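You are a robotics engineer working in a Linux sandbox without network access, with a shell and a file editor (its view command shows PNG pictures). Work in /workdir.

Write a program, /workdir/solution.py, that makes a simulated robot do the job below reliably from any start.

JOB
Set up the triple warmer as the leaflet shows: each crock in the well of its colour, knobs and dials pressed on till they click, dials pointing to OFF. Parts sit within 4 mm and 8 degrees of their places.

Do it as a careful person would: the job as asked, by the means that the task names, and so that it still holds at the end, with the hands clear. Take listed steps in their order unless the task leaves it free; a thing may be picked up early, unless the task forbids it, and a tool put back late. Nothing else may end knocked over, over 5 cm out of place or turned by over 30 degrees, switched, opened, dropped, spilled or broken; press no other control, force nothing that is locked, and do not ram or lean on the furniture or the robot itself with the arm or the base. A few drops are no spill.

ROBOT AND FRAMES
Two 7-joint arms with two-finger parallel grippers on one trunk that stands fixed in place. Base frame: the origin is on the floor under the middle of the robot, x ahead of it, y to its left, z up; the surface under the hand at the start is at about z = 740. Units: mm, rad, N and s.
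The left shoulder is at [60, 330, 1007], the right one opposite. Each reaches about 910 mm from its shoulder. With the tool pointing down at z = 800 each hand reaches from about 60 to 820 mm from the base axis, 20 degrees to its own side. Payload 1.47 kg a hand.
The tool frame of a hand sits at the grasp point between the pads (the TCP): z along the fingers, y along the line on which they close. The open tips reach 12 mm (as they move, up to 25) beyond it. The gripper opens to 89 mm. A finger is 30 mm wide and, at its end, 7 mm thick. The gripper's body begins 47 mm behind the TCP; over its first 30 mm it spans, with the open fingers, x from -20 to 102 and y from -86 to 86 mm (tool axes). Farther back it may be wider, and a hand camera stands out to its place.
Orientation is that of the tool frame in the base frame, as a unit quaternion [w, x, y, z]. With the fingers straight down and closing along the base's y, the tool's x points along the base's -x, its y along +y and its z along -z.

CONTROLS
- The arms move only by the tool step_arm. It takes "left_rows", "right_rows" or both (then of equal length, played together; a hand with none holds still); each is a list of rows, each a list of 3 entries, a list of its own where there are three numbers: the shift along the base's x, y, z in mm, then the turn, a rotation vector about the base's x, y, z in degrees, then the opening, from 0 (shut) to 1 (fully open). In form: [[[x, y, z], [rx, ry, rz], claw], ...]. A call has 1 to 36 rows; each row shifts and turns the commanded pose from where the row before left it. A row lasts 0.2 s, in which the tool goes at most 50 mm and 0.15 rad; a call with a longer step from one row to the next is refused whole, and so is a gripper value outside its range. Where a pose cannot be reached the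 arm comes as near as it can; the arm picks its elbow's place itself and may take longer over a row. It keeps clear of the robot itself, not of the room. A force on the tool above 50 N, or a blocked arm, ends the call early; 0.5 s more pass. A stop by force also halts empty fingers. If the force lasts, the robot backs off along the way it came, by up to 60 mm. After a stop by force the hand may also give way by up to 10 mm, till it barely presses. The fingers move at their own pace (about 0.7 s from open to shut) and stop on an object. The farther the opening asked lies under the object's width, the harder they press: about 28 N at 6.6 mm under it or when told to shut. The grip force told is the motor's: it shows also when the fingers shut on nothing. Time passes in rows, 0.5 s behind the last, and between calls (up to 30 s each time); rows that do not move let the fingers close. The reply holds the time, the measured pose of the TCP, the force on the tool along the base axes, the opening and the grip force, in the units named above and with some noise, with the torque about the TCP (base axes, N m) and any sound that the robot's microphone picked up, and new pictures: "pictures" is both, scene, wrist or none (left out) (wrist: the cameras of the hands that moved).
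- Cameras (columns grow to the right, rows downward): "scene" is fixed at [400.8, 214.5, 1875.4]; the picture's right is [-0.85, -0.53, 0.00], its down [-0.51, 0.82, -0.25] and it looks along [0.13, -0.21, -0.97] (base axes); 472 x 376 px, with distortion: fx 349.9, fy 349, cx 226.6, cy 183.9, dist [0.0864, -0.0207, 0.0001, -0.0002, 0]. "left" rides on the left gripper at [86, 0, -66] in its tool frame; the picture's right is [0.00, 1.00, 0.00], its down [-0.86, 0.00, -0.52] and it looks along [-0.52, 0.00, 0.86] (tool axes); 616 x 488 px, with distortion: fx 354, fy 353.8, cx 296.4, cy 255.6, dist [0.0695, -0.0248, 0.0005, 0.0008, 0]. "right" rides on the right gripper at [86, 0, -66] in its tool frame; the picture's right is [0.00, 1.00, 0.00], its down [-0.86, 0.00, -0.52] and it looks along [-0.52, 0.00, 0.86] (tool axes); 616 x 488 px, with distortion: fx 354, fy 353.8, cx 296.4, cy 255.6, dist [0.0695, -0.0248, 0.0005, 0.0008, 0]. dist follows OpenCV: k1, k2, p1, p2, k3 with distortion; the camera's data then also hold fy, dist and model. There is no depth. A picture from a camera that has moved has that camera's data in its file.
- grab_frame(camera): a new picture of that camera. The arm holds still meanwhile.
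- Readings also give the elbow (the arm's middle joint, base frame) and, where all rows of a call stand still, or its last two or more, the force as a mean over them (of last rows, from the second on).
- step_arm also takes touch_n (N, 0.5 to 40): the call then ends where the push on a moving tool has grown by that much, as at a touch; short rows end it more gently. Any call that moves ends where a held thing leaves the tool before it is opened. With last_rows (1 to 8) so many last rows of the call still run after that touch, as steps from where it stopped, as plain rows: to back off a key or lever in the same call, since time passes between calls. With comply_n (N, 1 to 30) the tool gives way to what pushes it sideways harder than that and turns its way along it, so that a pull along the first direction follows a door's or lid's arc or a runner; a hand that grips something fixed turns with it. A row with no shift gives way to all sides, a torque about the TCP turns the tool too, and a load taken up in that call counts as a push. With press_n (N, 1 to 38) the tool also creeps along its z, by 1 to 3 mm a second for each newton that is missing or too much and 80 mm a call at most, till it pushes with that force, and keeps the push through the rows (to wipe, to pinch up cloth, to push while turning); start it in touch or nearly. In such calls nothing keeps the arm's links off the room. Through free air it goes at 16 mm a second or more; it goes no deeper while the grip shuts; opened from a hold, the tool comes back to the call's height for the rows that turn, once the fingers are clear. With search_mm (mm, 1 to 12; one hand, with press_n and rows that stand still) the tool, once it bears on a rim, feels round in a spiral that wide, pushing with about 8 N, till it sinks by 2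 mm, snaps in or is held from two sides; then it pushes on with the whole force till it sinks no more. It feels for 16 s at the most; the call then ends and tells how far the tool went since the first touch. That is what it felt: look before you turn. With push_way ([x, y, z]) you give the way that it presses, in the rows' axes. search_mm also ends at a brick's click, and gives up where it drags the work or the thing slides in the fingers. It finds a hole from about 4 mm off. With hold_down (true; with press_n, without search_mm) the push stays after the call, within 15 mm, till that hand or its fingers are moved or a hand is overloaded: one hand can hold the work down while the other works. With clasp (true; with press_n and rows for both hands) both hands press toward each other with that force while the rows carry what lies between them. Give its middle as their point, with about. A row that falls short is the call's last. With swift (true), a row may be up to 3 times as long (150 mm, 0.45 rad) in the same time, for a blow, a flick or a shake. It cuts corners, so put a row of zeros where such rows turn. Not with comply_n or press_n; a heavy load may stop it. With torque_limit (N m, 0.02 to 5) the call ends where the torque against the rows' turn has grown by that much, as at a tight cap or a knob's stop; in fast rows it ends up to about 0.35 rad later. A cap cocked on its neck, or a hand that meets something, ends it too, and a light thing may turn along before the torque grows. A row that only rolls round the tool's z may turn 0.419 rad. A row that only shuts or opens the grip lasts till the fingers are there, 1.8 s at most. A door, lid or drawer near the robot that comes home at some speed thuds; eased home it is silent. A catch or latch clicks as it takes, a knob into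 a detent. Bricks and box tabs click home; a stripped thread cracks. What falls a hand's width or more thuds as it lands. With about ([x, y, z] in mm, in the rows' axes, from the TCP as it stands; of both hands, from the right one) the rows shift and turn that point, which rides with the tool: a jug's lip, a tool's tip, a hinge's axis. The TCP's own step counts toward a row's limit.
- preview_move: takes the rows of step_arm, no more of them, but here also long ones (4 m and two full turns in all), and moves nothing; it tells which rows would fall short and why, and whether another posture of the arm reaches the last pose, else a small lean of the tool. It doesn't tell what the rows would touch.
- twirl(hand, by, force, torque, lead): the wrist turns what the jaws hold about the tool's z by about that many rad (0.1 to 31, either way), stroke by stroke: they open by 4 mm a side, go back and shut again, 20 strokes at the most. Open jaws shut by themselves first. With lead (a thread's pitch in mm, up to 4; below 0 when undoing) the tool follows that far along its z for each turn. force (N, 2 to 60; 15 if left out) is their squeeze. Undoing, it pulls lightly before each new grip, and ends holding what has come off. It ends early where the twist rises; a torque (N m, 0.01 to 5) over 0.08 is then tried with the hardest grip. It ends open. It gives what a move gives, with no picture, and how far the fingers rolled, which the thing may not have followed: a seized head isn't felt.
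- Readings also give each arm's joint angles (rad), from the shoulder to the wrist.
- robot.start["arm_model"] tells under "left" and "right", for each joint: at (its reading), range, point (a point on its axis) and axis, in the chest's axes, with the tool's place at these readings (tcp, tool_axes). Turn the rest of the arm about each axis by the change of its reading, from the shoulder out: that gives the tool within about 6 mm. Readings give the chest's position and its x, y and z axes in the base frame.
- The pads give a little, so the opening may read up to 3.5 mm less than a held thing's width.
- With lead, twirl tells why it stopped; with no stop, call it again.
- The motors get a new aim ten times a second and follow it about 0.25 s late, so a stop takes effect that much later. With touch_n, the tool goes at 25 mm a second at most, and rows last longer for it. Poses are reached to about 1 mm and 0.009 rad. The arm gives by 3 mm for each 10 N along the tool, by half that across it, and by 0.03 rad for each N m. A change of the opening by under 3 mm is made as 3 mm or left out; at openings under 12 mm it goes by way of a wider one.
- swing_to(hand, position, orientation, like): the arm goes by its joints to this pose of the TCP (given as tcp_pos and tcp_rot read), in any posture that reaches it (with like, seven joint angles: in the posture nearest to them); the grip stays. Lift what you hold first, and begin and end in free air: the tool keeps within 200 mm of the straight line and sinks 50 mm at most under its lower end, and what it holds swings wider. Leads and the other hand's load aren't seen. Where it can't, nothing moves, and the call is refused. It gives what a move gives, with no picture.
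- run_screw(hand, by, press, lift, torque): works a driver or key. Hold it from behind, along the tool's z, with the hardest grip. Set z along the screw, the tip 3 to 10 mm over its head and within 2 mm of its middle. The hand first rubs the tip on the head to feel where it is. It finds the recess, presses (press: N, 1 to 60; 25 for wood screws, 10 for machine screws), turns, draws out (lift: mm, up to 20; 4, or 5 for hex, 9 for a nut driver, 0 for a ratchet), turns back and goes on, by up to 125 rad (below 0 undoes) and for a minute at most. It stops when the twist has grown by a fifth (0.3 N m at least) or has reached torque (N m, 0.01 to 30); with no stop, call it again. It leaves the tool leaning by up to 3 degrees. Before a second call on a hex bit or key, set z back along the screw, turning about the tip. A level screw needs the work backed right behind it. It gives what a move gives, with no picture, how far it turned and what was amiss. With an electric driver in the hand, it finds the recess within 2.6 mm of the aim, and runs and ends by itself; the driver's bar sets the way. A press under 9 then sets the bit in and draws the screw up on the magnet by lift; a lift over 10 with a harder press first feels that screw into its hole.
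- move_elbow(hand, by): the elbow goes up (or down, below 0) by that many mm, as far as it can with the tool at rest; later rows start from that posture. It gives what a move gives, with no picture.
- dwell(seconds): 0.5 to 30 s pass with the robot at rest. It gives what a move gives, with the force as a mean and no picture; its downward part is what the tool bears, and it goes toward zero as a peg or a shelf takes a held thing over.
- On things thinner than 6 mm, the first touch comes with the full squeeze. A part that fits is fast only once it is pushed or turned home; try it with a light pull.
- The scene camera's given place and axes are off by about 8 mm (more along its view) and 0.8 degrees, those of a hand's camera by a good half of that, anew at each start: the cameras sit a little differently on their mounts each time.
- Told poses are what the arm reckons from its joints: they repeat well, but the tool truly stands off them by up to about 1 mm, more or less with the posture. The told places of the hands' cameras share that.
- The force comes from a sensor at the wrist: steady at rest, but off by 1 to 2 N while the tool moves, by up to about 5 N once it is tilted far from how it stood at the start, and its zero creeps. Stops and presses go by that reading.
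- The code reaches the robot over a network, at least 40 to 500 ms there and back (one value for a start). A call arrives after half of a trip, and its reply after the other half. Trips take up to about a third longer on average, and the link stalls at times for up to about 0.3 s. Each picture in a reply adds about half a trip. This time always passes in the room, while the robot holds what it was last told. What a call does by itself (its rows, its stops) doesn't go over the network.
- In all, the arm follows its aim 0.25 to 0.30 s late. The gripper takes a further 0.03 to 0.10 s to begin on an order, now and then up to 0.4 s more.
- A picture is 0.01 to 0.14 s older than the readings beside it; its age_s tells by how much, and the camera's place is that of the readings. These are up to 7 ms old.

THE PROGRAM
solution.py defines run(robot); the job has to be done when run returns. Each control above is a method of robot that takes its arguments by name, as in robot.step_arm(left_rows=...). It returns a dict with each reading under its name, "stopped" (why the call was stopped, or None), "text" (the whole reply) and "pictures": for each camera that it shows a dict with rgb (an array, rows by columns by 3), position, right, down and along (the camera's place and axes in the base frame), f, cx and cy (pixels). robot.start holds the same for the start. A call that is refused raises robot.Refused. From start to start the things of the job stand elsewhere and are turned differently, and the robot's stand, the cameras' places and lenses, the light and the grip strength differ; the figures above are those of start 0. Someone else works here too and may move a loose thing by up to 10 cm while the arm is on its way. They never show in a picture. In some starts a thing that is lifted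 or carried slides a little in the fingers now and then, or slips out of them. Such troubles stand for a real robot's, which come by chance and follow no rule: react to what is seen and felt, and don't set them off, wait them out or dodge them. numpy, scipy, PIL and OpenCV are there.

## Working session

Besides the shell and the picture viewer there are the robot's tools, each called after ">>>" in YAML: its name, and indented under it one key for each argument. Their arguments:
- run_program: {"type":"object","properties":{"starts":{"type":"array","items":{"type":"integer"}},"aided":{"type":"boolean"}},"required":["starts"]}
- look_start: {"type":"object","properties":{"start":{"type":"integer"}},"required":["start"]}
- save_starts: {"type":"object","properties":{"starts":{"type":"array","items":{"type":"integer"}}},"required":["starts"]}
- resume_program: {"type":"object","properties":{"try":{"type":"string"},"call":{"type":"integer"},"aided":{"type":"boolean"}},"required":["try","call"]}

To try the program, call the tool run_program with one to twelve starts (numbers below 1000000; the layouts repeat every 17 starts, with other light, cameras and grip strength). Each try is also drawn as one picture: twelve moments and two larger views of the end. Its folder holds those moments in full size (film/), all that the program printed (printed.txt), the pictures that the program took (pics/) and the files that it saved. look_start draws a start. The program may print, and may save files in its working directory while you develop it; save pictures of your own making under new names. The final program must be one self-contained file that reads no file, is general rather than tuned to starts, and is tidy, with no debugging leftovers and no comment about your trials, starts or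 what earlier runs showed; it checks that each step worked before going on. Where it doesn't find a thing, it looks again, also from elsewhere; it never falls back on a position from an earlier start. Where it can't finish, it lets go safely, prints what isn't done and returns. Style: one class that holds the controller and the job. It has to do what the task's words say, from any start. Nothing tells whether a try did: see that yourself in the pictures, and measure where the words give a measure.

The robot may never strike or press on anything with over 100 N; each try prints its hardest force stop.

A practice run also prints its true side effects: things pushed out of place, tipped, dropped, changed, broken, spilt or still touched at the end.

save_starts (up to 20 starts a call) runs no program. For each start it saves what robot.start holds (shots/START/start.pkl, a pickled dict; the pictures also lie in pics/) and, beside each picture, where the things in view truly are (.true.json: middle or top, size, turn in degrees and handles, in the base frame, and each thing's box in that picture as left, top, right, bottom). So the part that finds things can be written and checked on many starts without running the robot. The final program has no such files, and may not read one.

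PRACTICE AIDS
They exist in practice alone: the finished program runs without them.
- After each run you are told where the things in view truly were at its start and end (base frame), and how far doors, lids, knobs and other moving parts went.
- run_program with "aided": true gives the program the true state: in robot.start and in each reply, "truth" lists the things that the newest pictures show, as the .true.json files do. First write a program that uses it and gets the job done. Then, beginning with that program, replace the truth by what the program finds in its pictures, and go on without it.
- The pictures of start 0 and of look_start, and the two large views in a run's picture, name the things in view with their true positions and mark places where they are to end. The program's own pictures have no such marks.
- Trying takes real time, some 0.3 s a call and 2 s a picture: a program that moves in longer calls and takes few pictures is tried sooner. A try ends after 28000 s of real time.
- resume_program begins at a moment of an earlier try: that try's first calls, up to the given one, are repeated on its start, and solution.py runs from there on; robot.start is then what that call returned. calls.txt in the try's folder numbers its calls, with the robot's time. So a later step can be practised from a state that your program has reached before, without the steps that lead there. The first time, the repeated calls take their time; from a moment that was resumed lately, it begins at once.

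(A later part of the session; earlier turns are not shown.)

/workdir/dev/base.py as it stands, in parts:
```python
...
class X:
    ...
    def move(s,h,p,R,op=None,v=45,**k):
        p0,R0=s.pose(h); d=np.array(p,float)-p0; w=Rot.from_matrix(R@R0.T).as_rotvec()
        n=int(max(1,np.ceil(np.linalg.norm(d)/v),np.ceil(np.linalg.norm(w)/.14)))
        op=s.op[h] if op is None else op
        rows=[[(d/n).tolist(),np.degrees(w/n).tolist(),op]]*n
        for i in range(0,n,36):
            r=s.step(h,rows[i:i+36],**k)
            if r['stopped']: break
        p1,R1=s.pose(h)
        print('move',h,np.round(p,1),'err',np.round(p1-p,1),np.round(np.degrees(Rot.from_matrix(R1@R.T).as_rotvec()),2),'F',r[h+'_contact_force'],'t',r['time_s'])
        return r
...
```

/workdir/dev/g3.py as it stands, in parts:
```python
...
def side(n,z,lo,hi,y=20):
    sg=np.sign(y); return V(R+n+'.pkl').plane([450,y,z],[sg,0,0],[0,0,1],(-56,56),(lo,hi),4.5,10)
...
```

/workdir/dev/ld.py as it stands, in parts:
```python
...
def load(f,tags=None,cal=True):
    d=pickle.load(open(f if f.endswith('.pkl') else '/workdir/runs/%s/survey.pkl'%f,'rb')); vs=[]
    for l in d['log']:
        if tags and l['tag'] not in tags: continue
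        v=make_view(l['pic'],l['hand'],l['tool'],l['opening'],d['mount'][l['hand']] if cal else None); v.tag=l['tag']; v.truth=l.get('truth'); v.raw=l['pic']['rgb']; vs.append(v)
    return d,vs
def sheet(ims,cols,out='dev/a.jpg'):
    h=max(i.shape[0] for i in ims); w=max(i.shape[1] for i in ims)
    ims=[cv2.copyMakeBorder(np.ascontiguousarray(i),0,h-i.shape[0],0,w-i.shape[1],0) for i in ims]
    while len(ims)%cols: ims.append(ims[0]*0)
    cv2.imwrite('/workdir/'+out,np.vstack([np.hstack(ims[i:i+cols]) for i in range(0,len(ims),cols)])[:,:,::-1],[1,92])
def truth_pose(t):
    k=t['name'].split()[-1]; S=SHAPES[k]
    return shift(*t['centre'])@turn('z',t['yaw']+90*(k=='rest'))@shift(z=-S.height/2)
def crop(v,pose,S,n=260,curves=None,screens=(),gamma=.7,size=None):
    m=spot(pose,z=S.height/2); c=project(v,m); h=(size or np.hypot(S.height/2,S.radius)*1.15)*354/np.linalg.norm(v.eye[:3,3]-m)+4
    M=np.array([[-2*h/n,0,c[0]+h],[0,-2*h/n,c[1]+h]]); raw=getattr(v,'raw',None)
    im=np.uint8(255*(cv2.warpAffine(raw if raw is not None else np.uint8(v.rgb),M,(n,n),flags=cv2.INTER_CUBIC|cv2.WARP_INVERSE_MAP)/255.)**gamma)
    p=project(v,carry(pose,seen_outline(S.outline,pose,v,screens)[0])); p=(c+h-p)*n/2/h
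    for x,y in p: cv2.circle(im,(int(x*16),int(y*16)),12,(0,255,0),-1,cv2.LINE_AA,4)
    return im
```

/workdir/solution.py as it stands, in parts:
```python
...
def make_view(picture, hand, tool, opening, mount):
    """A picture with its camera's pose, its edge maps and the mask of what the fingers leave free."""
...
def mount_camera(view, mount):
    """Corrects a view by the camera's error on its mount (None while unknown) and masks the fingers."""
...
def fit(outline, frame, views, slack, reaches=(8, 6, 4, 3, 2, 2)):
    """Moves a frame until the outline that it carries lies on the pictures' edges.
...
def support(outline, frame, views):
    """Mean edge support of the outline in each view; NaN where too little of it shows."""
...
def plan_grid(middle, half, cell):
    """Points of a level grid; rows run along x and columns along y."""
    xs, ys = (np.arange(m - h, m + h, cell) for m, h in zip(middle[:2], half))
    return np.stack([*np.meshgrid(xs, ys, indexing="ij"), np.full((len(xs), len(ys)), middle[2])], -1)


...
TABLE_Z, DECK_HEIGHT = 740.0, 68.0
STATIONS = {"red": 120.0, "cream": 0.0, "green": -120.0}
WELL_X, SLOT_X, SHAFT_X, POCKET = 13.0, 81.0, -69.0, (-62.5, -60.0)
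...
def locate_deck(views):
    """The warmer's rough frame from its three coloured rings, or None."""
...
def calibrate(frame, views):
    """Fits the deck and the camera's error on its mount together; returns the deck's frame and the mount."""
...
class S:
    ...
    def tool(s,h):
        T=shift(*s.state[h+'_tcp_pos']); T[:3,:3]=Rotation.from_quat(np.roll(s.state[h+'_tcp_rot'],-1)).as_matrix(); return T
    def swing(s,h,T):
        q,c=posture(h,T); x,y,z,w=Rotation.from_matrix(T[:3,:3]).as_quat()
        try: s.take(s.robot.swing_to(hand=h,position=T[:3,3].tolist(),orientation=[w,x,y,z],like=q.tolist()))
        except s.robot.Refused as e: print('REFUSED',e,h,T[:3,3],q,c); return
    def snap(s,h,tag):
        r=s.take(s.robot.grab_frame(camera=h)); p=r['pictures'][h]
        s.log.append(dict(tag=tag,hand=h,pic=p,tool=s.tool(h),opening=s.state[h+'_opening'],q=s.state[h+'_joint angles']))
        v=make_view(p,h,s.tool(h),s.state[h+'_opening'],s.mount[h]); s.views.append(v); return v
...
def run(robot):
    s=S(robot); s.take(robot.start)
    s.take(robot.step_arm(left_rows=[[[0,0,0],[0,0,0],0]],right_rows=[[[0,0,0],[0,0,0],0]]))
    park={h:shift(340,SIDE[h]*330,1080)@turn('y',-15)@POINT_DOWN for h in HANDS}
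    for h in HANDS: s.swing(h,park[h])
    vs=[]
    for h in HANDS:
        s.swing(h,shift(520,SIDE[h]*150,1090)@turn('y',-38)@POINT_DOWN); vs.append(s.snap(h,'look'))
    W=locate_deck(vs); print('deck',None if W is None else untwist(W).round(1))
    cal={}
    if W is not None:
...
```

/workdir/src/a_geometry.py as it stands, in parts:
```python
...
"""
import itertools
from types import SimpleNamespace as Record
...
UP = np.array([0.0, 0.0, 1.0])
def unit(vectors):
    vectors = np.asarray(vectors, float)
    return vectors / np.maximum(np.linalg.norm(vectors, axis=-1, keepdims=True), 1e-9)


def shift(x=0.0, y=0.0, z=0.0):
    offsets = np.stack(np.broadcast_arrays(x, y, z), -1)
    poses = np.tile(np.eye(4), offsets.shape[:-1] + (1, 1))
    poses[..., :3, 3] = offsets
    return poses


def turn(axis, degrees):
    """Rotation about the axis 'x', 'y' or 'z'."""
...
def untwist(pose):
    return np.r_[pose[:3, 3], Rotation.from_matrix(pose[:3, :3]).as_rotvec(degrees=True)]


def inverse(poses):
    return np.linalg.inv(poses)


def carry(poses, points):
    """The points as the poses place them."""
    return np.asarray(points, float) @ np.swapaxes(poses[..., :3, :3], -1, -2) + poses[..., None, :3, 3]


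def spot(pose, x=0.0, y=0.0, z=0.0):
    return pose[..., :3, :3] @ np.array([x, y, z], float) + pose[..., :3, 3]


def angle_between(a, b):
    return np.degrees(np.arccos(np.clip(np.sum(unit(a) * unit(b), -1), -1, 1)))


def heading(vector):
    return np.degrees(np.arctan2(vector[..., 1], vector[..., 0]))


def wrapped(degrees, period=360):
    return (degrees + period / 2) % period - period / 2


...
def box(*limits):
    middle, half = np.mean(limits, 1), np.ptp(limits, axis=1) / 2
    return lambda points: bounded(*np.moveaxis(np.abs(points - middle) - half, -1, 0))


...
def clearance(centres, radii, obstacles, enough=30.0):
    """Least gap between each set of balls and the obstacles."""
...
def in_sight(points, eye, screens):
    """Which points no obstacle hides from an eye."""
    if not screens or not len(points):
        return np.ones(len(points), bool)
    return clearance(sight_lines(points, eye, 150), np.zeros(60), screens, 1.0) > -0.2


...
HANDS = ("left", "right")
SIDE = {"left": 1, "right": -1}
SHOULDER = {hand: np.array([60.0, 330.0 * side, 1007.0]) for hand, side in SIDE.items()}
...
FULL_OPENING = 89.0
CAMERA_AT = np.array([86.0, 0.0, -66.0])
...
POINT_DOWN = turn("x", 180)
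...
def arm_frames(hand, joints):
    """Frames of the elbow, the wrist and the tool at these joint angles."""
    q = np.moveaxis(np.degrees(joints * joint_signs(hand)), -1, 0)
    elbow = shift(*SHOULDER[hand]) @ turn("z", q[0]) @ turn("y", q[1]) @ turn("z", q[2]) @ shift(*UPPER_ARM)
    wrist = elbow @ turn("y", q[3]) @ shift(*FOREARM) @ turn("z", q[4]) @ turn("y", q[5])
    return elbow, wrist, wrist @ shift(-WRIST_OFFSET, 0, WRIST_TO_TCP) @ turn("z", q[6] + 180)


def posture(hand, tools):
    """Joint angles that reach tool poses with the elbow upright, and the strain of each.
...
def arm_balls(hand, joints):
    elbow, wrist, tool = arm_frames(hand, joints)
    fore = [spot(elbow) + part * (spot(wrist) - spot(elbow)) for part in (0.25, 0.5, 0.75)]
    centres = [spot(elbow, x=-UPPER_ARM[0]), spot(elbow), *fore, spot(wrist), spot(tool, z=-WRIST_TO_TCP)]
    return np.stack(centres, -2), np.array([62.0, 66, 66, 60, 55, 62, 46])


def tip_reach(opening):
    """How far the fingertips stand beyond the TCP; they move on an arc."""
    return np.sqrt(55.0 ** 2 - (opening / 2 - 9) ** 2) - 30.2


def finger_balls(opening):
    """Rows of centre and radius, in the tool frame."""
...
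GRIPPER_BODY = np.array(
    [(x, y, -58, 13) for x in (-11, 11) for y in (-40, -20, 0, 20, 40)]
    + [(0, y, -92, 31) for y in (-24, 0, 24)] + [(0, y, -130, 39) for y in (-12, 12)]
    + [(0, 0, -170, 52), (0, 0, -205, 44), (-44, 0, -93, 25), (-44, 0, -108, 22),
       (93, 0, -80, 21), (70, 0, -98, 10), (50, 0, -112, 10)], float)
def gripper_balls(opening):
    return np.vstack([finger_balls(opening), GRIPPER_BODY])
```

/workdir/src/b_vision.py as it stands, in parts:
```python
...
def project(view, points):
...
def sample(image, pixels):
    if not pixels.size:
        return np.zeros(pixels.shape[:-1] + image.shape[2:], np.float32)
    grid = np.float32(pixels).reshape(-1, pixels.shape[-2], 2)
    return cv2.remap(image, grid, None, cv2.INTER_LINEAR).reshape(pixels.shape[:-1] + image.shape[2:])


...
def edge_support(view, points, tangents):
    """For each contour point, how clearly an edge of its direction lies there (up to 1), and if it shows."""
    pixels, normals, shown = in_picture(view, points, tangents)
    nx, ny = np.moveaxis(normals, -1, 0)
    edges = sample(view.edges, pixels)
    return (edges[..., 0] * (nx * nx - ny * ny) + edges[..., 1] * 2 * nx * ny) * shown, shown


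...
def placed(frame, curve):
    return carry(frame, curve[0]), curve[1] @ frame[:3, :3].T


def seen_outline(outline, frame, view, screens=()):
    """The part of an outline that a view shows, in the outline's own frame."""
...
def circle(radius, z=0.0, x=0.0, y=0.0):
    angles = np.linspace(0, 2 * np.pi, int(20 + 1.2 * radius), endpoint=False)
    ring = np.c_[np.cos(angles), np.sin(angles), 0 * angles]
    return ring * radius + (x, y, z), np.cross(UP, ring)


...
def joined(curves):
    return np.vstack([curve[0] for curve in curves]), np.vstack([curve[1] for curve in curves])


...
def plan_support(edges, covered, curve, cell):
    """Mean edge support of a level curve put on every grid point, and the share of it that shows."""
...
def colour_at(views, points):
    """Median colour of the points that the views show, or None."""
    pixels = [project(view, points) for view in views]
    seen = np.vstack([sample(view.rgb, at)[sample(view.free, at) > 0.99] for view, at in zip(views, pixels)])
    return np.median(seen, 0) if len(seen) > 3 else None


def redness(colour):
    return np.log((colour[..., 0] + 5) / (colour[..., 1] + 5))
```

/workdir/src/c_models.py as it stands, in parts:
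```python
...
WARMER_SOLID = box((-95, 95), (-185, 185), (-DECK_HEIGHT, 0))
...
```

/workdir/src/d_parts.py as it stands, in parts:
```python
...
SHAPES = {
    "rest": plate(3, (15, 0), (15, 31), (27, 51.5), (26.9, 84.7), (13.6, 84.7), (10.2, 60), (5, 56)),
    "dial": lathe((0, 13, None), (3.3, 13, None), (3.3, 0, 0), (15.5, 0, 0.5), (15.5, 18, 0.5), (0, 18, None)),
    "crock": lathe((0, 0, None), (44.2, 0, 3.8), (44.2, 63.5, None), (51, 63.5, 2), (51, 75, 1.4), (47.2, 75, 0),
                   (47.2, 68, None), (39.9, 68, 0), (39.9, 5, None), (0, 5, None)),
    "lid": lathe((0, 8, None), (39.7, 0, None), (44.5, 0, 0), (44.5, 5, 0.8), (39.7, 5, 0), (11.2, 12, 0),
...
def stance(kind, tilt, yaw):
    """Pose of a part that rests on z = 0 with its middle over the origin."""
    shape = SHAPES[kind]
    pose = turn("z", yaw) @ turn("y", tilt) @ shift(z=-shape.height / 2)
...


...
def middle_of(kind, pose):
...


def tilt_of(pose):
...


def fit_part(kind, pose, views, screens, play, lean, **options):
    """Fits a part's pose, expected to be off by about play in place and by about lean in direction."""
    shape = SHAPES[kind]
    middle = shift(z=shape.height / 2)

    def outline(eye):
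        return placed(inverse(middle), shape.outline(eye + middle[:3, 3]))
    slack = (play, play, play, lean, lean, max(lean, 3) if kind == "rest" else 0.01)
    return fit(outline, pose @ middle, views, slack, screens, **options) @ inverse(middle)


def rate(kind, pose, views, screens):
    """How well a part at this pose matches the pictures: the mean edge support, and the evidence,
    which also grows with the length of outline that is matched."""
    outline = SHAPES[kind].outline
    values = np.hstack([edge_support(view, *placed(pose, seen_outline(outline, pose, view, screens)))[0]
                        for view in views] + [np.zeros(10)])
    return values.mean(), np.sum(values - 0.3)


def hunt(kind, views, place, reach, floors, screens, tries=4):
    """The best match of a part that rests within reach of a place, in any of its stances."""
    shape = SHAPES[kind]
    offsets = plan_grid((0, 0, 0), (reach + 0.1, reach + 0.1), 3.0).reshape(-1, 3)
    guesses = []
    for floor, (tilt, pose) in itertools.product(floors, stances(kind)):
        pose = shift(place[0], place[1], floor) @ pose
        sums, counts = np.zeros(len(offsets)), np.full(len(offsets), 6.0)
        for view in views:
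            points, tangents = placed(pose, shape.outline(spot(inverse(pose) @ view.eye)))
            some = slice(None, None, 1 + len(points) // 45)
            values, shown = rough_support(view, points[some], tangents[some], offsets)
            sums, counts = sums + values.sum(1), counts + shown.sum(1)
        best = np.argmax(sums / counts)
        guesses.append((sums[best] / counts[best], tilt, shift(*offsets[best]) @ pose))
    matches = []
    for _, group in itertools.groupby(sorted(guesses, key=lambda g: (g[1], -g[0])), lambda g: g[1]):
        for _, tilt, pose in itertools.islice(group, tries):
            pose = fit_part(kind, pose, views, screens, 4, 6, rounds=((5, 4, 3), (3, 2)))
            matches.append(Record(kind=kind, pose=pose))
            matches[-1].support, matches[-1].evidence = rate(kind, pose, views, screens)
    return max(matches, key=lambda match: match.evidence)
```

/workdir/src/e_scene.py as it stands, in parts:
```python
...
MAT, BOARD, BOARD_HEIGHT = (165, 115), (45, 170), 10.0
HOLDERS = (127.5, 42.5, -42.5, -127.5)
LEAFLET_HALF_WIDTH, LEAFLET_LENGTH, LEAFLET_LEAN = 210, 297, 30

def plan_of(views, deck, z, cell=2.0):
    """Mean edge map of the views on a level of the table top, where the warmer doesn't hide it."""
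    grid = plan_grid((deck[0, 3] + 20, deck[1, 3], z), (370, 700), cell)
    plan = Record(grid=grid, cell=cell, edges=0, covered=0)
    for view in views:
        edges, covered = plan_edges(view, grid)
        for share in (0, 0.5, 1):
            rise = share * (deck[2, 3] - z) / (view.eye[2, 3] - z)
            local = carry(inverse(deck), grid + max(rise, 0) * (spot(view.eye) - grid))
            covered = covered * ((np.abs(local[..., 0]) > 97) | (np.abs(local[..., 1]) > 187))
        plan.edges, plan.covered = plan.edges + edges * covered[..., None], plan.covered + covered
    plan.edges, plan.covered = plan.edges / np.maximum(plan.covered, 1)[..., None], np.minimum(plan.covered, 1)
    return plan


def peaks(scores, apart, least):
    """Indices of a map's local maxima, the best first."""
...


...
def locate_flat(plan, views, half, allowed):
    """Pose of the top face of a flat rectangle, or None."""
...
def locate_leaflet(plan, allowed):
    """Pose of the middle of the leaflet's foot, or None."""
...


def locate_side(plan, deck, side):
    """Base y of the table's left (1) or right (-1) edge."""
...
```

```bash
cd /workdir && python - <<'E'
s=open('src/e_scene.py').read()
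s=s.replace('''    """Mean edge map of the views on a level of the table top, where the warmer doesn't hide it."""''','''    """Mean edge map and colours of the views on a level over the table, where the warmer doesn't hide it."""''')
s=s.replace("edges=0, covered=0)","edges=0, rgb=0, covered=0)")
s=s.replace('''        plan.edges, plan.covered = plan.edges + edges * covered[..., None], plan.covered + covered
    plan.edges, plan.covered = plan.edges / np.maximum(plan.covered, 1)[..., None], np.minimum(plan.covered, 1)
''','''        plan.edges += edges * covered[..., None]
        plan.rgb += sample(view.rgb, project(view, grid)) * covered[..., None]
        plan.covered += covered
    count = np.maximum(plan.covered, 0.01)[..., None]
    plan.edges, plan.rgb, plan.covered = plan.edges / count, plan.rgb / count, np.minimum(plan.covered, 1)
''')
s+='''RING_CUES = {"crock": ((815, 825), (51, 39.9)), "lid": ((745, 755), (44.5, 39.7)),
             "small": ((757, 767, 777, 803, 812), (15.5,))}


def likely_places(cue, views, deck):
    """Places where rings of a part's size show, or for small parts also a patch of other colour; the best first."""
    levels, radii = RING_CUES[cue]
    plans = [plan_of(views, deck, z) for z in levels]
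    curve = joined([circle(radius) for radius in radii])
    scores = np.max([plan_support(cv2.GaussianBlur(plan.edges, (0, 0), 0.6), plan.covered, curve, plan.cell)[0]
                     for plan in plans], 0)
    if cue == "small":
        rgb, covered = plans[1].rgb, plans[1].covered
        around = cv2.medianBlur(np.uint8(np.clip(rgb, 0, 255)), 41)
        contrast = np.log(cv2.GaussianBlur(rgb, (0, 0), 3) + 20) - np.log(around + 20.0)
        contrast = np.linalg.norm(3 * contrast - 2 * contrast.mean(2, keepdims=True), axis=2)
        scores += 0.25 * np.minimum(contrast, 1) * cv2.erode(covered, np.ones((11, 11), np.uint8))
    return [plans[0].grid[index] for index in peaks(scores, 17, 0.2)]


def shade(kind, pose, views):
    """A part's colour relative to the brightness of its pictures."""
    shape = SHAPES[kind]
    inner = carry(pose, 0.6 * shape.hull + [0, 0, 0.2 * shape.height])
    colours = [(colour_at([view], inner), np.median(view.rgb[::8, ::8])) for view in views]
    colours = [colour / level for colour, level in colours if colour is not None]
    return np.median(colours, 0) if colours else np.ones(3)


'''
open('src/e_scene.py','w').write(s)
E
cat > dev/t8.py <<'E'
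exec(open('dev/ld.py').read())
for f in sorted(glob.glob('runs/0[01][09]_*/survey.pkl'))[int(sys.argv[1])::2]:
    d,vs=load(f,['look','over'])
    if not d['deck']: continue
    W=d['deck']['left']; t0=time.time(); o=[]
    big=[t for t in d['truth'] if t['name'].split()[-1] in('crock','lid','rest')]
    obs=[(truth_pose(t),SHAPES[t['name'].split()[-1]].solid) for t in big]+[(W,WARMER_SOLID)]
    n=0
    for P in likely_places('small',vs,W):
        loc=spot(inverse(W),*P)
        if loc[0]<-300 or abs(loc[1])>590 or loc[0]>(170 if abs(loc[1])<240 else 300) or any(np.linalg.norm(P[:2]-t['centre'][:2])<(55 if 'rest' not in t['name'] else 30) for t in big): continue
        n+=1
        if n>11: break
        t=min(d['truth'],key=lambda t:np.linalg.norm(P[:2]-t['centre'][:2])); e=np.linalg.norm(P[:2]-t['centre'][:2])
        near=[v for v in vs if sample(v.free,project(v,P[None]))[0]>.5]; near=sorted(near,key=lambda v:np.linalg.norm(v.eye[:3,3]-P))[:3]
        ms=[hunt(k,near,P,27 if k=='cup' else 12,(740,750),obs,2) for k in('dial','knob','cup')]; m=max(ms,key=lambda m:m.support)
        sh=shade(m.kind,m.pose,near)
        o.append('%s>%s%d %.2f|%.2f c%.1f,%.1f'%((t['name'].split()[-1][:2]+(str(t['tilt']) if t['tilt'] else '')) if e<36 else '--',m.kind[:2],tilt_of(m.pose),m.support,sorted(x.support for x in ms)[1],sh.mean(),np.log(sh[0]/sh[2])))
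    print(f[9:-11],round(time.time()-t0),'; '.join(o))
E
python dev/t8.py 0 > /tmp/o0 & python dev/t8.py 1 > /tmp/o1; wait; cat /tmp/o0 /tmp/o1
```

```text
start1 15 di>di1 0.83|0.80 c2.6,0.1; di>di3 0.86|0.84 c1.7,0.0; di>di1 0.77|0.76 c1.8,0.1; cu>cu1 0.77|0.51 c0.8,-0.2; kn>kn0 0.81|0.75 c0.4,-0.0; kn>kn1 0.76|0.69 c0.4,-0.2; kn>kn4 0.82|0.75 c0.5,-0.1; -->kn87 0.51|0.48 c1.0,-0.4; -->kn86 0.40|0.36 c1.3,-0.5; -->di83 0.40|0.39 c1.2,-0.5; -->kn84 0.46|0.37 c1.4,-0.1
start3 14 di>di4 0.85|0.80 c2.0,0.1; di>di2 0.81|0.71 c1.3,0.1; kn>kn1 0.85|0.77 c0.5,-0.1; di>di2 0.81|0.72 c1.8,0.2; kn180>kn177 0.83|0.76 c0.2,-0.2; cu>cu0 0.68|0.44 c0.8,-0.1; kn>kn0 0.76|0.69 c0.5,-0.2; -->cu90 0.39|0.38 c1.2,-0.4; -->di89 0.47|0.39 c1.2,-0.6; -->cu92 0.34|0.33 c1.3,-0.5; -->kn80 0.39|0.37 c0.8,-0.5
start10 13 di>di1 0.81|0.77 c1.8,0.0; di>di4 0.87|0.85 c1.7,-0.0; kn>kn1 0.74|0.69 c0.5,-0.2; kn>kn0 0.71|0.60 c0.5,-0.2; kn>kn1 0.72|0.62 c0.4,-0.2; di32>di31 0.77|0.45 c1.6,0.0; -->di29 0.32|0.27 c1.1,-0.6; -->di24 0.33|0.27 c1.3,-0.6; -->cu89 0.34|0.30 c1.1,-0.7; cu89>cu89 0.63|0.42 c1.1,-0.2; -->cu89 0.62|0.20 c1.0,0.0
start12 14 di>kn6 0.79|0.78 c2.2,0.0; kn>kn0 0.81|0.74 c0.4,-0.2; di>di2 0.85|0.75 c1.6,0.0; di>di3 0.72|0.67 c2.3,0.0; kn>kn0 0.82|0.77 c0.4,-0.1; cu>cu1 0.75|0.40 c0.8,-0.4; kn>kn2 0.66|0.61 c0.4,-0.1; -->kn71 0.37|0.33 c1.0,-0.5; -->kn82 0.32|0.28 c1.2,-0.2; -->di25 0.37|0.36 c1.5,-0.2; -->cu90 0.34|0.27 c1.0,-0.2
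start16 14 di>di3 0.85|0.81 c1.7,0.1; kn>kn1 0.77|0.76 c0.3,-0.1; di>di3 0.76|0.65 c2.0,0.0; di>di2 0.75|0.67 c1.6,0.1; cu>cu1 0.65|0.44 c1.0,0.3; kn>kn1 0.70|0.67 c0.4,-0.1; kn>kn1 0.71|0.64 c0.3,-0.1; -->kn74 0.38|0.29 c0.3,-0.0; -->cu106 0.44|0.42 c0.6,0.1; -->di83 0.64|0.48 c0.8,0.5; -->di80 0.58|0.51 c0.5,-0.3
start3 14 di>di2 0.82|0.75 c1.6,0.1; di>di7 0.87|0.76 c2.0,0.1; di>di3 0.87|0.77 c1.8,0.1; kn>kn2 0.86|0.78 c0.5,-0.0; kn180>kn177 0.83|0.76 c0.2,-0.3; cu>cu0 0.69|0.43 c0.8,-0.2; kn>kn0 0.75|0.68 c0.5,-0.2; -->di89 0.39|0.39 c1.2,-0.4; -->di89 0.48|0.43 c1.1,-0.6; -->kn80 0.40|0.36 c0.8,-0.5; -->cu94 0.34|0.32 c1.3,-0.5
start6 13 kn>di26 0.68|0.58 c0.5,-0.0; -->di5 0.85|0.80 c1.8,0.1; kn>kn2 0.76|0.72 c0.4,0.0; kn>kn1 0.67|0.61 c0.4,-0.0; di>di1 0.79|0.73 c1.3,-0.0; di38>di36 0.76|0.62 c1.8,0.1; -->kn79 0.48|0.39 c1.0,-0.0; -->di93 0.56|0.38 c1.2,-0.6; -->kn79 0.45|0.34 c1.3,-0.5; -->kn80 0.56|0.49 c0.6,0.5; -->di23 0.27|0.26 c0.8,-0.1
start8 15 di>di2 0.70|0.55 c1.9,0.1; di>di4 0.84|0.77 c1.7,-0.0; cu>cu0 0.71|0.39 c0.8,0.3; di>di5 0.81|0.78 c1.3,-0.0; kn>kn10 0.69|0.64 c0.5,-0.1; kn>di7 0.56|0.55 c0.4,-0.0; kn>kn6 0.69|0.66 c0.6,-0.2; -->cu89 0.35|0.29 c1.2,-0.6; cu>cu0 0.77|0.46 c1.0,0.0; -->cu99 0.35|0.30 c1.2,-0.5; -->kn79 0.29|0.26 c0.9,-0.5
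start2 14 di>di4 0.84|0.80 c1.8,0.1; kn>kn1 0.81|0.77 c0.4,0.1; kn>kn2 0.68|0.65 c0.4,0.1; -->di31 0.74|0.67 c0.9,0.1; kn>cu90 0.68|0.64 c1.1,0.1; di32>di33 0.68|0.58 c1.3,0.2; -->kn62 0.48|0.41 c0.2,0.1; -->kn79 0.40|0.37 c0.9,-0.3; -->kn80 0.39|0.35 c0.8,0.7; -->di91 0.37|0.36 c1.0,-0.4; cu90>cu87 0.56|0.45 c1.1,0.0
start4 14 -->di0 0.84|0.75 c1.6,0.1; di>di5 0.85|0.79 c1.7,0.1; di>di1 0.83|0.72 c1.7,0.1; cu>cu0 0.71|0.39 c0.8,-0.4; kn>kn0 0.80|0.72 c0.7,-0.1; kn>kn0 0.72|0.67 c0.3,0.1; kn>kn0 0.76|0.66 c0.5,-0.1; -->cu97 0.38|0.34 c1.1,-0.6; -->di79 0.30|0.28 c0.6,0.0; -->cu98 0.40|0.34 c1.2,-0.6; -->kn81 0.40|0.37 c0.9,-0.1
start11 13 di>di1 0.81|0.76 c1.9,0.2; kn>kn0 0.85|0.79 c0.4,-0.1; di>di3 0.85|0.82 c1.5,0.1; kn>kn0 0.85|0.80 c0.4,-0.0; di>di2 0.79|0.74 c1.8,0.0; cu>cu0 0.48|0.28 c1.1,0.4; -->cu91 0.46|0.41 c0.3,-0.2; -->di24 0.37|0.33 c1.3,-0.5; -->cu98 0.47|0.43 c1.2,-0.1; -->cu89 0.58|0.21 c1.0,0.0; kn78>kn80 0.72|0.45 c0.5,-0.2
start5 14 di>di2 0.77|0.68 c1.5,0.2; kn>kn0 0.81|0.80 c0.5,-0.1; di>di2 0.79|0.69 c2.0,-0.0; kn>kn1 0.72|0.64 c0.4,-0.1; cu>cu1 0.63|0.27 c1.0,0.1; di25>di25 0.73|0.49 c1.4,0.1; kn98>di8 0.50|0.44 c0.5,-0.2; -->di81 0.31|0.28 c0.7,-0.2; -->kn75 0.50|0.32 c1.5,0.3; -->di31 0.32|0.26 c1.8,0.0; -->di28 0.31|0.30 c1.2,-0.6
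```

```bash
cd /workdir && python - <<'E'
s=open('src/d_parts.py').read()
a=s.index('def rate('); b=s.index('def hunt(')
s=s[:a]+'''def rate(kind, pose, views, screens):
    """How well a part at this pose matches the pictures.

    The support is that of the outline's weaker sides, so that a stray line alone doesn't count.
    The evidence also grows with the length of outline that is matched.
    """
    curves = [placed(pose, seen_outline(SHAPES[kind].outline, pose, view, screens)) for view in views]
    values = np.hstack([edge_support(view, *curve)[0] for view, curve in zip(views, curves)])
    if len(values) < 12:
        return 0.0, 0.0
    sides = np.int32((heading(joined(curves)[0] - middle_of(kind, pose)) + 180) / 60) % 6
    means = sorted(values[sides == side].mean() for side in range(6) if np.sum(sides == side) > 2)
    return np.mean(means[:(len(means) + 1) // 2] or [0.0]), np.sum(values - 0.3)


'''+s[b:]
open('src/d_parts.py','w').write(s)
s=open('src/e_scene.py').read()
s+='''def colour_suits(kind, pose, views):
    colour = shade(kind, pose, views)
    neutral = abs(np.log(colour[0] / colour[2])) < 0.4
    if kind in ("knob", "rest"):
        return neutral and colour.mean() < 0.85
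    return neutral and colour.mean() > 0.75 if kind == "dial" else kind != "cup" or colour.mean() > 0.5


'''
open('src/e_scene.py','w').write(s)
E
cat > dev/t8.py <<'E'
exec(open('dev/ld.py').read())
for f in sorted(glob.glob('runs/0[01][09]_*/survey.pkl'))[int(sys.argv[1])::2]:
    d,vs=load(f,['look','over'])
    if not d['deck']: continue
    W=d['deck']['left']; t0=time.time(); o={k:[] for k in('dial','knob','cup')}
    big=[t for t in d['truth'] if t['name'].split()[-1] in('crock','lid','rest')]
    obs=[(truth_pose(t),SHAPES[t['name'].split()[-1]].solid) for t in big]+[(W,WARMER_SOLID)]
    n=0
    for P in likely_places('small',vs,W):
        loc=spot(inverse(W),*P)
        if loc[0]<-300 or abs(loc[1])>590 or loc[0]>(170 if abs(loc[1])<240 else 300) or any(np.linalg.norm(P[:2]-t['centre'][:2])<(55 if 'rest' not in t['name'] else 30) for t in big): continue
        n+=1
        if n>24: break
        near=[v for v in vs if sample(v.free,project(v,P[None]))[0]>.5]; near=sorted(near,key=lambda v:np.linalg.norm(v.eye[:3,3]-P))[:4]
        for k in o:
            m=hunt(k,near,P,27 if k=='cup' else 12,(740,750),obs,2); c=middle_of(k,m.pose)
            t=min(d['truth'],key=lambda t:np.linalg.norm(c-t['centre'])); e=np.linalg.norm(c-t['centre'])
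            if colour_suits(k,m.pose,near): o[k].append((m.support,'%s%s:%.2f#%d'%(t['name'].split()[-1][:2] if e<10 else '--','/%d'%tilt_of(m.pose) if tilt_of(m.pose)>10 else '',m.support,n)))
    print(f[9:-11],' | '.join(' '.join(s for _,s in sorted(o[k])[::-1][:5 if k!='cup' else 4]) for k in o))
E
python dev/t8.py 0 > /tmp/o0 & python dev/t8.py 1 > /tmp/o1; wait; cat /tmp/o0 /tmp/o1
```

```text
start1 di:0.82#2 di:0.81#1 di:0.71#3 --/23:0.27#13 --/33:0.24#22 | kn:0.79#5 kn:0.77#7 kn:0.72#6 --/178:0.33#4 --/82:0.07#20 | cu:0.74#4 --/89:0.50#24 --/91:0.42#13 cu:0.34#22
start3 di:0.86#1 di:0.80#4 di:0.80#2 cu/80:0.14#6 --/89:0.13#8 | kn/177:0.84#5 kn:0.82#3 kn:0.74#7 --/84:0.14#12 cu/77:0.10#6 | cu:0.64#6 --/94:0.40#12 --/175:0.32#2 --/84:0.30#15
start10 di:0.91#2 di:0.80#1 di/30:0.77#6 --/80:0.32#13 --/35:0.21#14 | kn:0.74#3 kn:0.63#5 kn:0.62#4 --/78:0.10#12 --/73:0.09#15 | --/89:0.86#11 --/89:0.75#21 cu/88:0.63#10 cu/89:0.60#16
start12 di:0.87#3 di:0.77#1 di:0.74#4 --/85:0.08#22 --/79:0.07#17 | kn:0.80#5 kn:0.80#2 kn:0.45#7 --/78:0.01#13 | cu:0.71#15 cu:0.71#6 --/86:0.39#21 --/94:0.27#17
start16 di:0.88#1 di:0.77#3 di:0.70#4 --/80:0.27#21 --/93:0.10#13 | kn:0.73#2 kn:0.65#7 kn:0.61#6 --/78:0.13#11 --/74:0.04#8 | cu:0.55#12 cu:0.55#5 cu:0.47#15 --/92:0.32#20
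start3 di:0.86#2 di:0.85#3 di:0.78#1 --/26:0.14#12 cu/79:0.13#6 | kn/177:0.84#5 kn:0.83#4 --/76:0.76#21 kn:0.72#7 --/89:0.04#14 | --/89:0.68#16 cu:0.66#6 --/86:0.66#12 --/81:0.37#17
start6 --:0.87#2 di:0.83#5 --/27:0.75#14 di/36:0.70#6 --/81:0.36#22 | kn:0.76#3 kn:0.75#1 kn:0.62#4 --/88:0.08#13 --/80:0.02#11 | --/89:0.69#15 --/88:0.65#24 --/89:0.56#16 --/89:0.56#10
start8 di:0.83#2 di:0.78#4 di:0.68#1 --/101:0.25#15 --/35:0.19#9 | kn/10:0.63#5 kn:0.56#6 kn:0.55#7 --/70:0.17#23 --/60:0.05#18 | cu:0.77#9 --/90:0.72#17 cu:0.65#3 --/89:0.60#15
start2 di:0.85#1 --/31:0.72#4 di/33:0.61#6 --/90:0.09#11 --/79:0.07#8 | kn:0.78#2 kn:0.60#3 kn:0.51#5 --/62:0.05#7 --/71:0.03#14 | cu/89:0.65#11 cu/89:0.65#5 --/88:0.64#12 di:0.36#1
start4 di:0.90#2 --:0.84#1 di:0.82#3 --/86:0.09#16 --/22:0.08#15 | kn:0.80#5 kn:0.77#7 kn:0.64#6 --/70:0.10#19 --/70:0.01#20 | cu:0.67#4 --/97:0.20#20 --/98:0.19#23 --/97:0.19#8
start11 di:0.91#3 di:0.80#5 di:0.76#1 --/80:0.09#9 --/33:0.04#20 | kn:0.86#4 kn:0.85#2 kn/80:0.69#11 --/81:0.21#7 --/72:0.03#22 | --/89:0.79#10 --/89:0.58#16 cu:0.34#6 cu:0.32#19
start5 --/26:0.87#22 di:0.82#3 di:0.76#1 di/21:0.67#6 --/25:0.16#5 | kn:0.80#2 kn:0.70#4 kn/98:0.61#7 --:0.00#16 --/81:-0.02#24 | --/89:0.76#12 cu:0.61#5 --/89:0.38#23 --/88:0.34#9
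```

```bash
cd /workdir && python - <<'E'
s=open('src/d_parts.py').read()
s=s.replace('''    means = sorted(values[sides == side].mean() for side in range(6) if np.sum(sides == side) > 2)
    return np.mean(means[:(len(means) + 1) // 2] or [0.0]), np.sum(values - 0.3)''','''    means = np.bincount(sides, values, 6) / (np.bincount(sides, minlength=6) + 1)
    return np.sort(means)[:3].mean(), np.sum(values - 0.3)''')
open('src/d_parts.py','w').write(s)
s=open('dev/t8.py').read()
s=s.replace("if colour_suits(k,m.pose,near): o","if colour_suits(k,m.pose,near) and m.support>.4 and (e>10 or tilt_of(m.pose)>50 or k=='cup') and (k!='dial' or tilt_of(m.pose)>10): ims.append(cv2.putText(crop(near[0],m.pose,SHAPES[k],180,screens=obs,size=60),'%s %s %.2f'%(f[9:-11],k,m.support),(2,12),0,.4,(255,255,0)))\n            if colour_suits(k,m.pose,near): o")
s=s.replace("for f in sorted","ims=[]\nfor f in sorted",1)+"sheet(ims,9,'dev/s%s.jpg'%sys.argv[1])\n"
open('dev/t8.py','w').write(s)
E
python dev/t8.py 0 > /tmp/o0 & python dev/t8.py 1 > /tmp/o1; wait; python -c "
import cv2,numpy as np
cv2.imwrite('dev/a.jpg',np.vstack([cv2.imread('dev/s%d.jpg'%i) for i in (0,1)]))"
```

```text
(no output)
```

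View /workdir/dev/a.jpg

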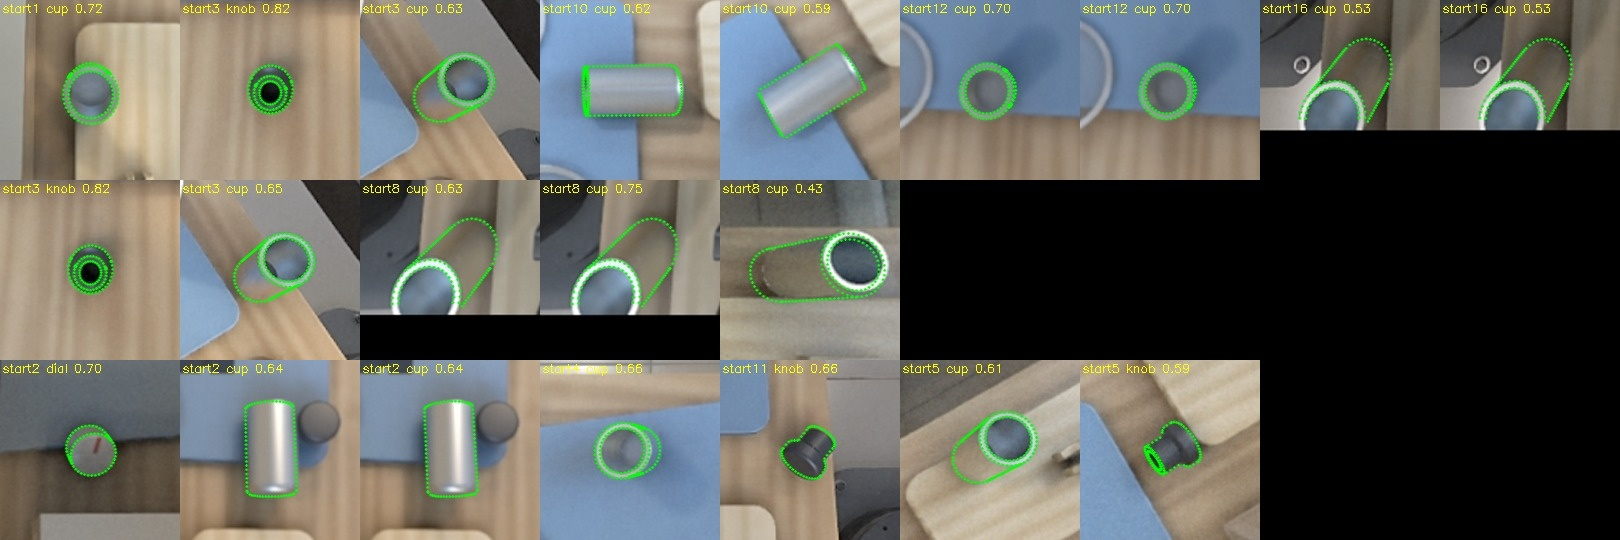

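```bash
cd /workdir && python - <<'E'
s=open('src/d_parts.py').read()
a=s.index('def fit_part('); b=s.index('def rate(')
s=s[:a]+'''def fit_part(kind, pose, views, screens, slack, pivot=None, **options):
    """Fits a part's pose.  The slack counts in the pivot's frame, by default a level one at the part's middle."""
    pivot = shift(*middle_of(kind, pose)) if pivot is None else pivot
    inner = inverse(pivot) @ pose

    def outline(eye):
        return placed(inner, SHAPES[kind].outline(spot(inverse(inner), *eye)))
    return fit(outline, pivot, views, slack, screens, **options) @ inner


'''+s[b:]
s=s.replace("pose = fit_part(kind, pose, views, screens, 4, 6, rounds=((5, 4, 3), (3, 2)))","pose = fit_part(kind, pose, views, screens, (4, 4, 4, 6, 6, 6), rounds=((5, 4, 3), (3, 2)))")
s=s.replace("tries=4):","tries=2):")
s+='''def with_pointer(pose, views, screens):
    """A dial's pose, spun so that its x follows the red mark; None where no mark shows."""
    angles = np.arange(0, 360, 3.0)
    spokes = carry(pose @ turn("z", angles), [(r, 0, SHAPES["dial"].height) for r in (6, 8, 10, 12)])
    sums, counts = np.zeros(len(angles)), np.full(len(angles), 1e-6)
    for view in views:
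        pixels = project(view, spokes)
        shown = (sample(view.free, pixels) > 0.99) & (angle_between(pose[:3, 2], spot(view.eye) - spot(pose)) < 72)
        shown &= in_sight(spokes.reshape(-1, 3), spot(view.eye), screens).reshape(shown.shape)
        if shown.any():
            red = redness(sample(view.rgb, pixels))
            sums, counts = sums + ((red - np.median(red[shown])) * shown).sum(1), counts + shown.sum(1)
    red = sums / counts
    if red.max() < 0.12:
        return None
    offsets = wrapped(angles - angles[red.argmax()])
    weights = np.maximum(red - 0.3 * red.max(), 0) * (np.abs(offsets) < 30)
    return pose @ turn("z", angles[red.argmax()] + np.average(offsets, weights=weights))


'''
open('src/d_parts.py','w').write(s)
s=open('src/e_scene.py').read()
s=s.replace("LEAFLET_HALF_WIDTH, LEAFLET_LENGTH, LEAFLET_LEAN = 210, 297, 30","""LEAFLET_HALF_WIDTH, LEAFLET_LEAN = 210, 23
FAR = 3000
TABLE = (shift(z=TABLE_Z), box((-FAR, FAR), (-FAR, FAR), (-FAR, 0)))
MAT_SOLID = box((-MAT[0], MAT[0]), (-MAT[1], MAT[1]), (-BOARD_HEIGHT, 0))
BOARD_SOLID = box((-BOARD[0], BOARD[0]), (-BOARD[1], BOARD[1]), (-BOARD_HEIGHT, 0))
HOLDER_SOLID = box((-9, 9), (-21, 21), (0, 13))
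LEAFLET_SOLID = box((0, 200), (-LEAFLET_HALF_WIDTH - 8, LEAFLET_HALF_WIDTH + 8), (0, 300))
WALL_SOLID = box((-FAR, FAR), (0, FAR), (0, FAR))
SILL_SOLID = box((-FAR, FAR), (-50, 0), (990, 1035))
PEDESTAL_SOLID = box((-70, 70), (-70, 70), (-FAR, 70))""")
open('src/e_scene.py','w').write(s)
E
cat > src/f_plan.py <<'E'
# ---------------------------------------------------------------------------------------------
# Grips and seats
# ---------------------------------------------------------------------------------------------

# Where a part can be gripped: distance from its axis, height, and its width there.
GRIP_SITES = {"rest": [(0, 72, 54)], "dial": [(0, 11, 31), (0, 7, 31)], "crock": [(43.5, 64, 16), (-43.5, 64, 16)],
              "lid": [(0, 22, 12.8)], "knob": [(0, 22.5, 30), (0, 5.5, 20.8)], "cup": [(0, 48, 34), (0, 31, 34)]}
SPINS = turn("z", np.arange(0, 360, 15.0))
STEEPEST_TOOL = 62

# Per kind, in the leaflet's order: what carries it, its foot's x and z there, and how far it slides in.
SEATING = {"rest": ("deck", SLOT_X, -20, 22), "dial": ("deck", SHAFT_X, 0, 12), "crock": ("deck", WELL_X, -46, 46),
           "lid": ("crock", 0, 68, 7), "knob": ("lid", 0, 14, 14), "cup": ("deck", POCKET[0], -25, 25)}
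PRESSED_ON = ("dial", "knob")


def list_seats():
    """All seats in the order of work; in each step the one farthest from its parts comes first."""
    seats = []
    for kind, (base, x, z, entry) in SEATING.items():
        colours = [None] if kind == "cup" else list(STATIONS)[::1 if base != "deck" else -1]
        for colour in colours:
            carrier = next((seat for seat in seats if (seat.kind, seat.colour) == (base, colour)), None)
            y = 0 if carrier else STATIONS.get(colour, POCKET[1])
            seats.append(Record(kind=kind, colour=colour, name=" ".join(filter(None, (colour, kind))), carrier=carrier,
                                offset=shift(x, y, z) @ turn("z", 90 * (kind == "dial")), entry=entry, part=None))
    return seats


@functools.cache
def grips_of(kind):
    """Families of grips: tool poses in the part's frame that share a site and a lean about the closing axis."""
    families = []
    depth, aside = np.array(list(itertools.product((4, 6, 8.5, 13), (-7, 0, 7)))).T
    costs = (np.maximum(12 - np.minimum(depth, 15 - np.abs(aside)), 0) / 8) ** 2 + 0.01 * np.abs(aside)
    for (rank, (offset, height, width)), lean in itertools.product(enumerate(GRIP_SITES[kind]), range(-180, 180, 10)):
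        site = shift(0, offset, height)
        tools = site @ turn("y", -lean) @ POINT_DOWN @ shift(aside, 0, depth - tip_reach(width))
        balls = gripper_balls(width + 4)
        free = clearance(carry(tools, balls[:, :3]), balls[:, 3], [(np.eye(4), SHAPES[kind].solid)]) > 1.2
        if free.any():
            families.append(Record(site=site, width=width, lean=lean, tools=tools[free],
                                   costs=costs[free] + (0.5 * rank if not offset else 0)))
    return families


def way_out(tools):
    """The direction nearest to up in which the fingers slide off what they hold."""
    closing = tools[..., :3, 1]
    return unit(UP - closing[..., 2:] * closing)


def lifted(tools, height):
    return shift(*np.moveaxis(height * way_out(tools), -1, 0)) @ tools


def padded_gripper(*openings):
    return np.vstack([finger_balls(opening) for opening in openings] + [GRIPPER_BODY + [0, 0, 0, 5]])


def efforts(hand, tools, lift, balls, floors, obstacles, bound=np.inf):
    """Cost of going down to each tool pose from a height; infinite where the arm can't, or it exceeds the bound."""
    tilt = angle_between(tools[..., :3, 2], -UP)
    costs = np.where((tilt < STEEPEST_TOOL) & (np.abs(tools[..., 2, 1]) < 0.3), 0.5 * (tilt / 35) ** 2, np.inf)
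    for height in (0, lift):
        live = costs < bound
        costs[live] += 0.5 * posture(hand, lifted(tools[live], height))[1]
    for solids, heights, wanted in ((floors, [0], 4.5), (obstacles, [0, 0.25 * lift, 0.6 * lift], 9.0)):
        live = costs < bound
        gaps = np.min([clearance(carry(lifted(tools[live], height), balls[:, :3]), balls[:, 3], solids, wanted)
                       for height in heights], 0)
        costs[live] += np.where(gaps > 1, 1.5 * (1 - gaps / wanted) ** 2, np.inf)
    live = costs < bound
    gaps = clearance(*arm_balls(hand, posture(hand, tools[live])[0]), obstacles)
    costs[live] += np.where(gaps > 8, (1 - gaps / 30) ** 2, np.inf)
    return np.where(costs < bound, costs, np.inf)


def viewpoints(hand, targets, distance, yaws, tilts, aims):
    """Tool poses from which the camera sees the targets, an angle aim off the tool's axis, and their strain."""
    yaw, tilt, aim = np.array(list(itertools.product(yaws, tilts, aims))).T
    back = shift(distance * np.sin(np.radians(aim)), 0, -distance * np.cos(np.radians(aim))) @ shift(*-CAMERA_AT)
    tools = shift(*np.reshape(targets, (-1, 3)).T)[:, None] @ turn("z", yaw) @ turn("y", -tilt) @ POINT_DOWN @ back
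    return tools.reshape(-1, 4, 4)


def parked(hand):
    return shift(330, 330 * SIDE[hand], 1090) @ turn("y", -10) @ POINT_DOWN


def raised(hand, tool):
    """A reachable pose well above this one."""
    inward = unit((SHOULDER[hand] - spot(tool)) * [1, 1, 0])
    options = shift(*(np.array([0, 30, 60, 100, 150, -40, -80])[:, None] * inward).T) @ tool
    options[:, 2, 3] = max(tool[2, 3] + 40, 1010)
    return options[np.argmax(np.isfinite(posture(hand, options)[1]))]


E
sed -i 's/^import itertools/import functools\nimport itertools/' src/a_geometry.py
cat > src/g_job.py <<'E'
# ---------------------------------------------------------------------------------------------
# The controller and the job
# ---------------------------------------------------------------------------------------------

class Setback(Exception):
    """A step went wrong; it may work when tried again after a new look."""


class WarmerSetup:
    def __init__(self, robot):
        self.robot = robot
        self.readings = dict(robot.start)
        self.claw = dict.fromkeys(HANDS, 1.0)
        self.mount = dict.fromkeys(HANDS)
        self.lens = {}
        self.away = set(HANDS)
        self.load = None
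        self.deck = None
        self.parts, self.seats = [], list_seats()
        self.overview = []
        self.flats, self.holders = [], []
        self.floors = [(shift(z=140) @ TABLE[0], TABLE[1])]
        self.fixtures = [(shift(y=490), WALL_SOLID)]

    # ----- The robot -------------------------------------------------------------------------

    def command(self, control, **arguments):
        reply = getattr(self.robot, control)(**arguments)
        self.readings.update(reply)
        return reply

    def tool(self, hand):
        pose = shift(*self.readings[hand + "_tcp_pos"])
        pose[:3, :3] = Rotation.from_quat(np.roll(self.readings[hand + "_tcp_rot"], -1)).as_matrix()
        return pose

    def joints(self, hand):
        return np.array(self.readings[hand + "_joint angles"])

    def opening(self, hand):
        return self.readings[hand + "_opening"]

    def force(self, hand):
        return np.array(self.readings[hand + "_contact_force"])

    def step(self, hand, offset=(0, 0, 0), rotation=(0, 0, 0), rows=1, **options):
        row = [(np.array(offset) / rows).tolist(), (np.array(rotation) / rows).tolist(), self.claw[hand]]
        reply = self.command("step_arm", **{hand + "_rows": [row] * rows}, **options)
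        self.check_load(hand)
        return reply

    def glide(self, hand, goal, speed=100.0, **options):
        """Moves in a straight line; tells whether something stopped the move."""
        here = self.tool(hand)
        offset, rotation = spot(goal) - spot(here), untwist(goal @ inverse(here))[3:]
        rows = np.ceil(max(np.linalg.norm(offset) / (0.2 * speed), np.linalg.norm(rotation) / 4))
        return bool(self.step(hand, offset, rotation, int(np.clip(rows, 1, 36)), **options)["stopped"])

    def set_opening(self, hand, opening):
        claw = float(np.clip(opening / FULL_OPENING, 0, 1))
        if claw != self.claw[hand]:
            self.claw[hand] = claw
            self.step(hand)

    def check_load(self, hand):
        if self.load and self.opening(hand) < self.load.width - 6:
            part, self.load = self.load.part, None
            part.lost_at = spot(self.tool(hand))
            raise Setback(f"the {part.kind} slipped out of the fingers")

    def swing(self, hand, goal):
        reply = self.command("swing_to", hand=hand, position=spot(goal).tolist(), like=posture(hand, goal)[0].tolist(),
                             orientation=np.roll(Rotation.from_matrix(goal[:3, :3]).as_quat(), 1).tolist())
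        self.check_load(hand)
        if reply["stopped"]:
            raise Setback(f"the {hand} arm was stopped on its way: {reply['stopped']}")

    def travel(self, hand, goal):
        """Swings through free air, by way of higher poses where the direct way isn't clear."""
        for other in self.away - {hand}:
            self.park(other)
        self.away.add(hand)
        self.route(hand, goal)

    def park(self, hand):
        self.route(hand, parked(hand))
        self.away.discard(hand)

    def route(self, hand, goal):
        first, last = raised(hand, self.tool(hand)), raised(hand, goal)
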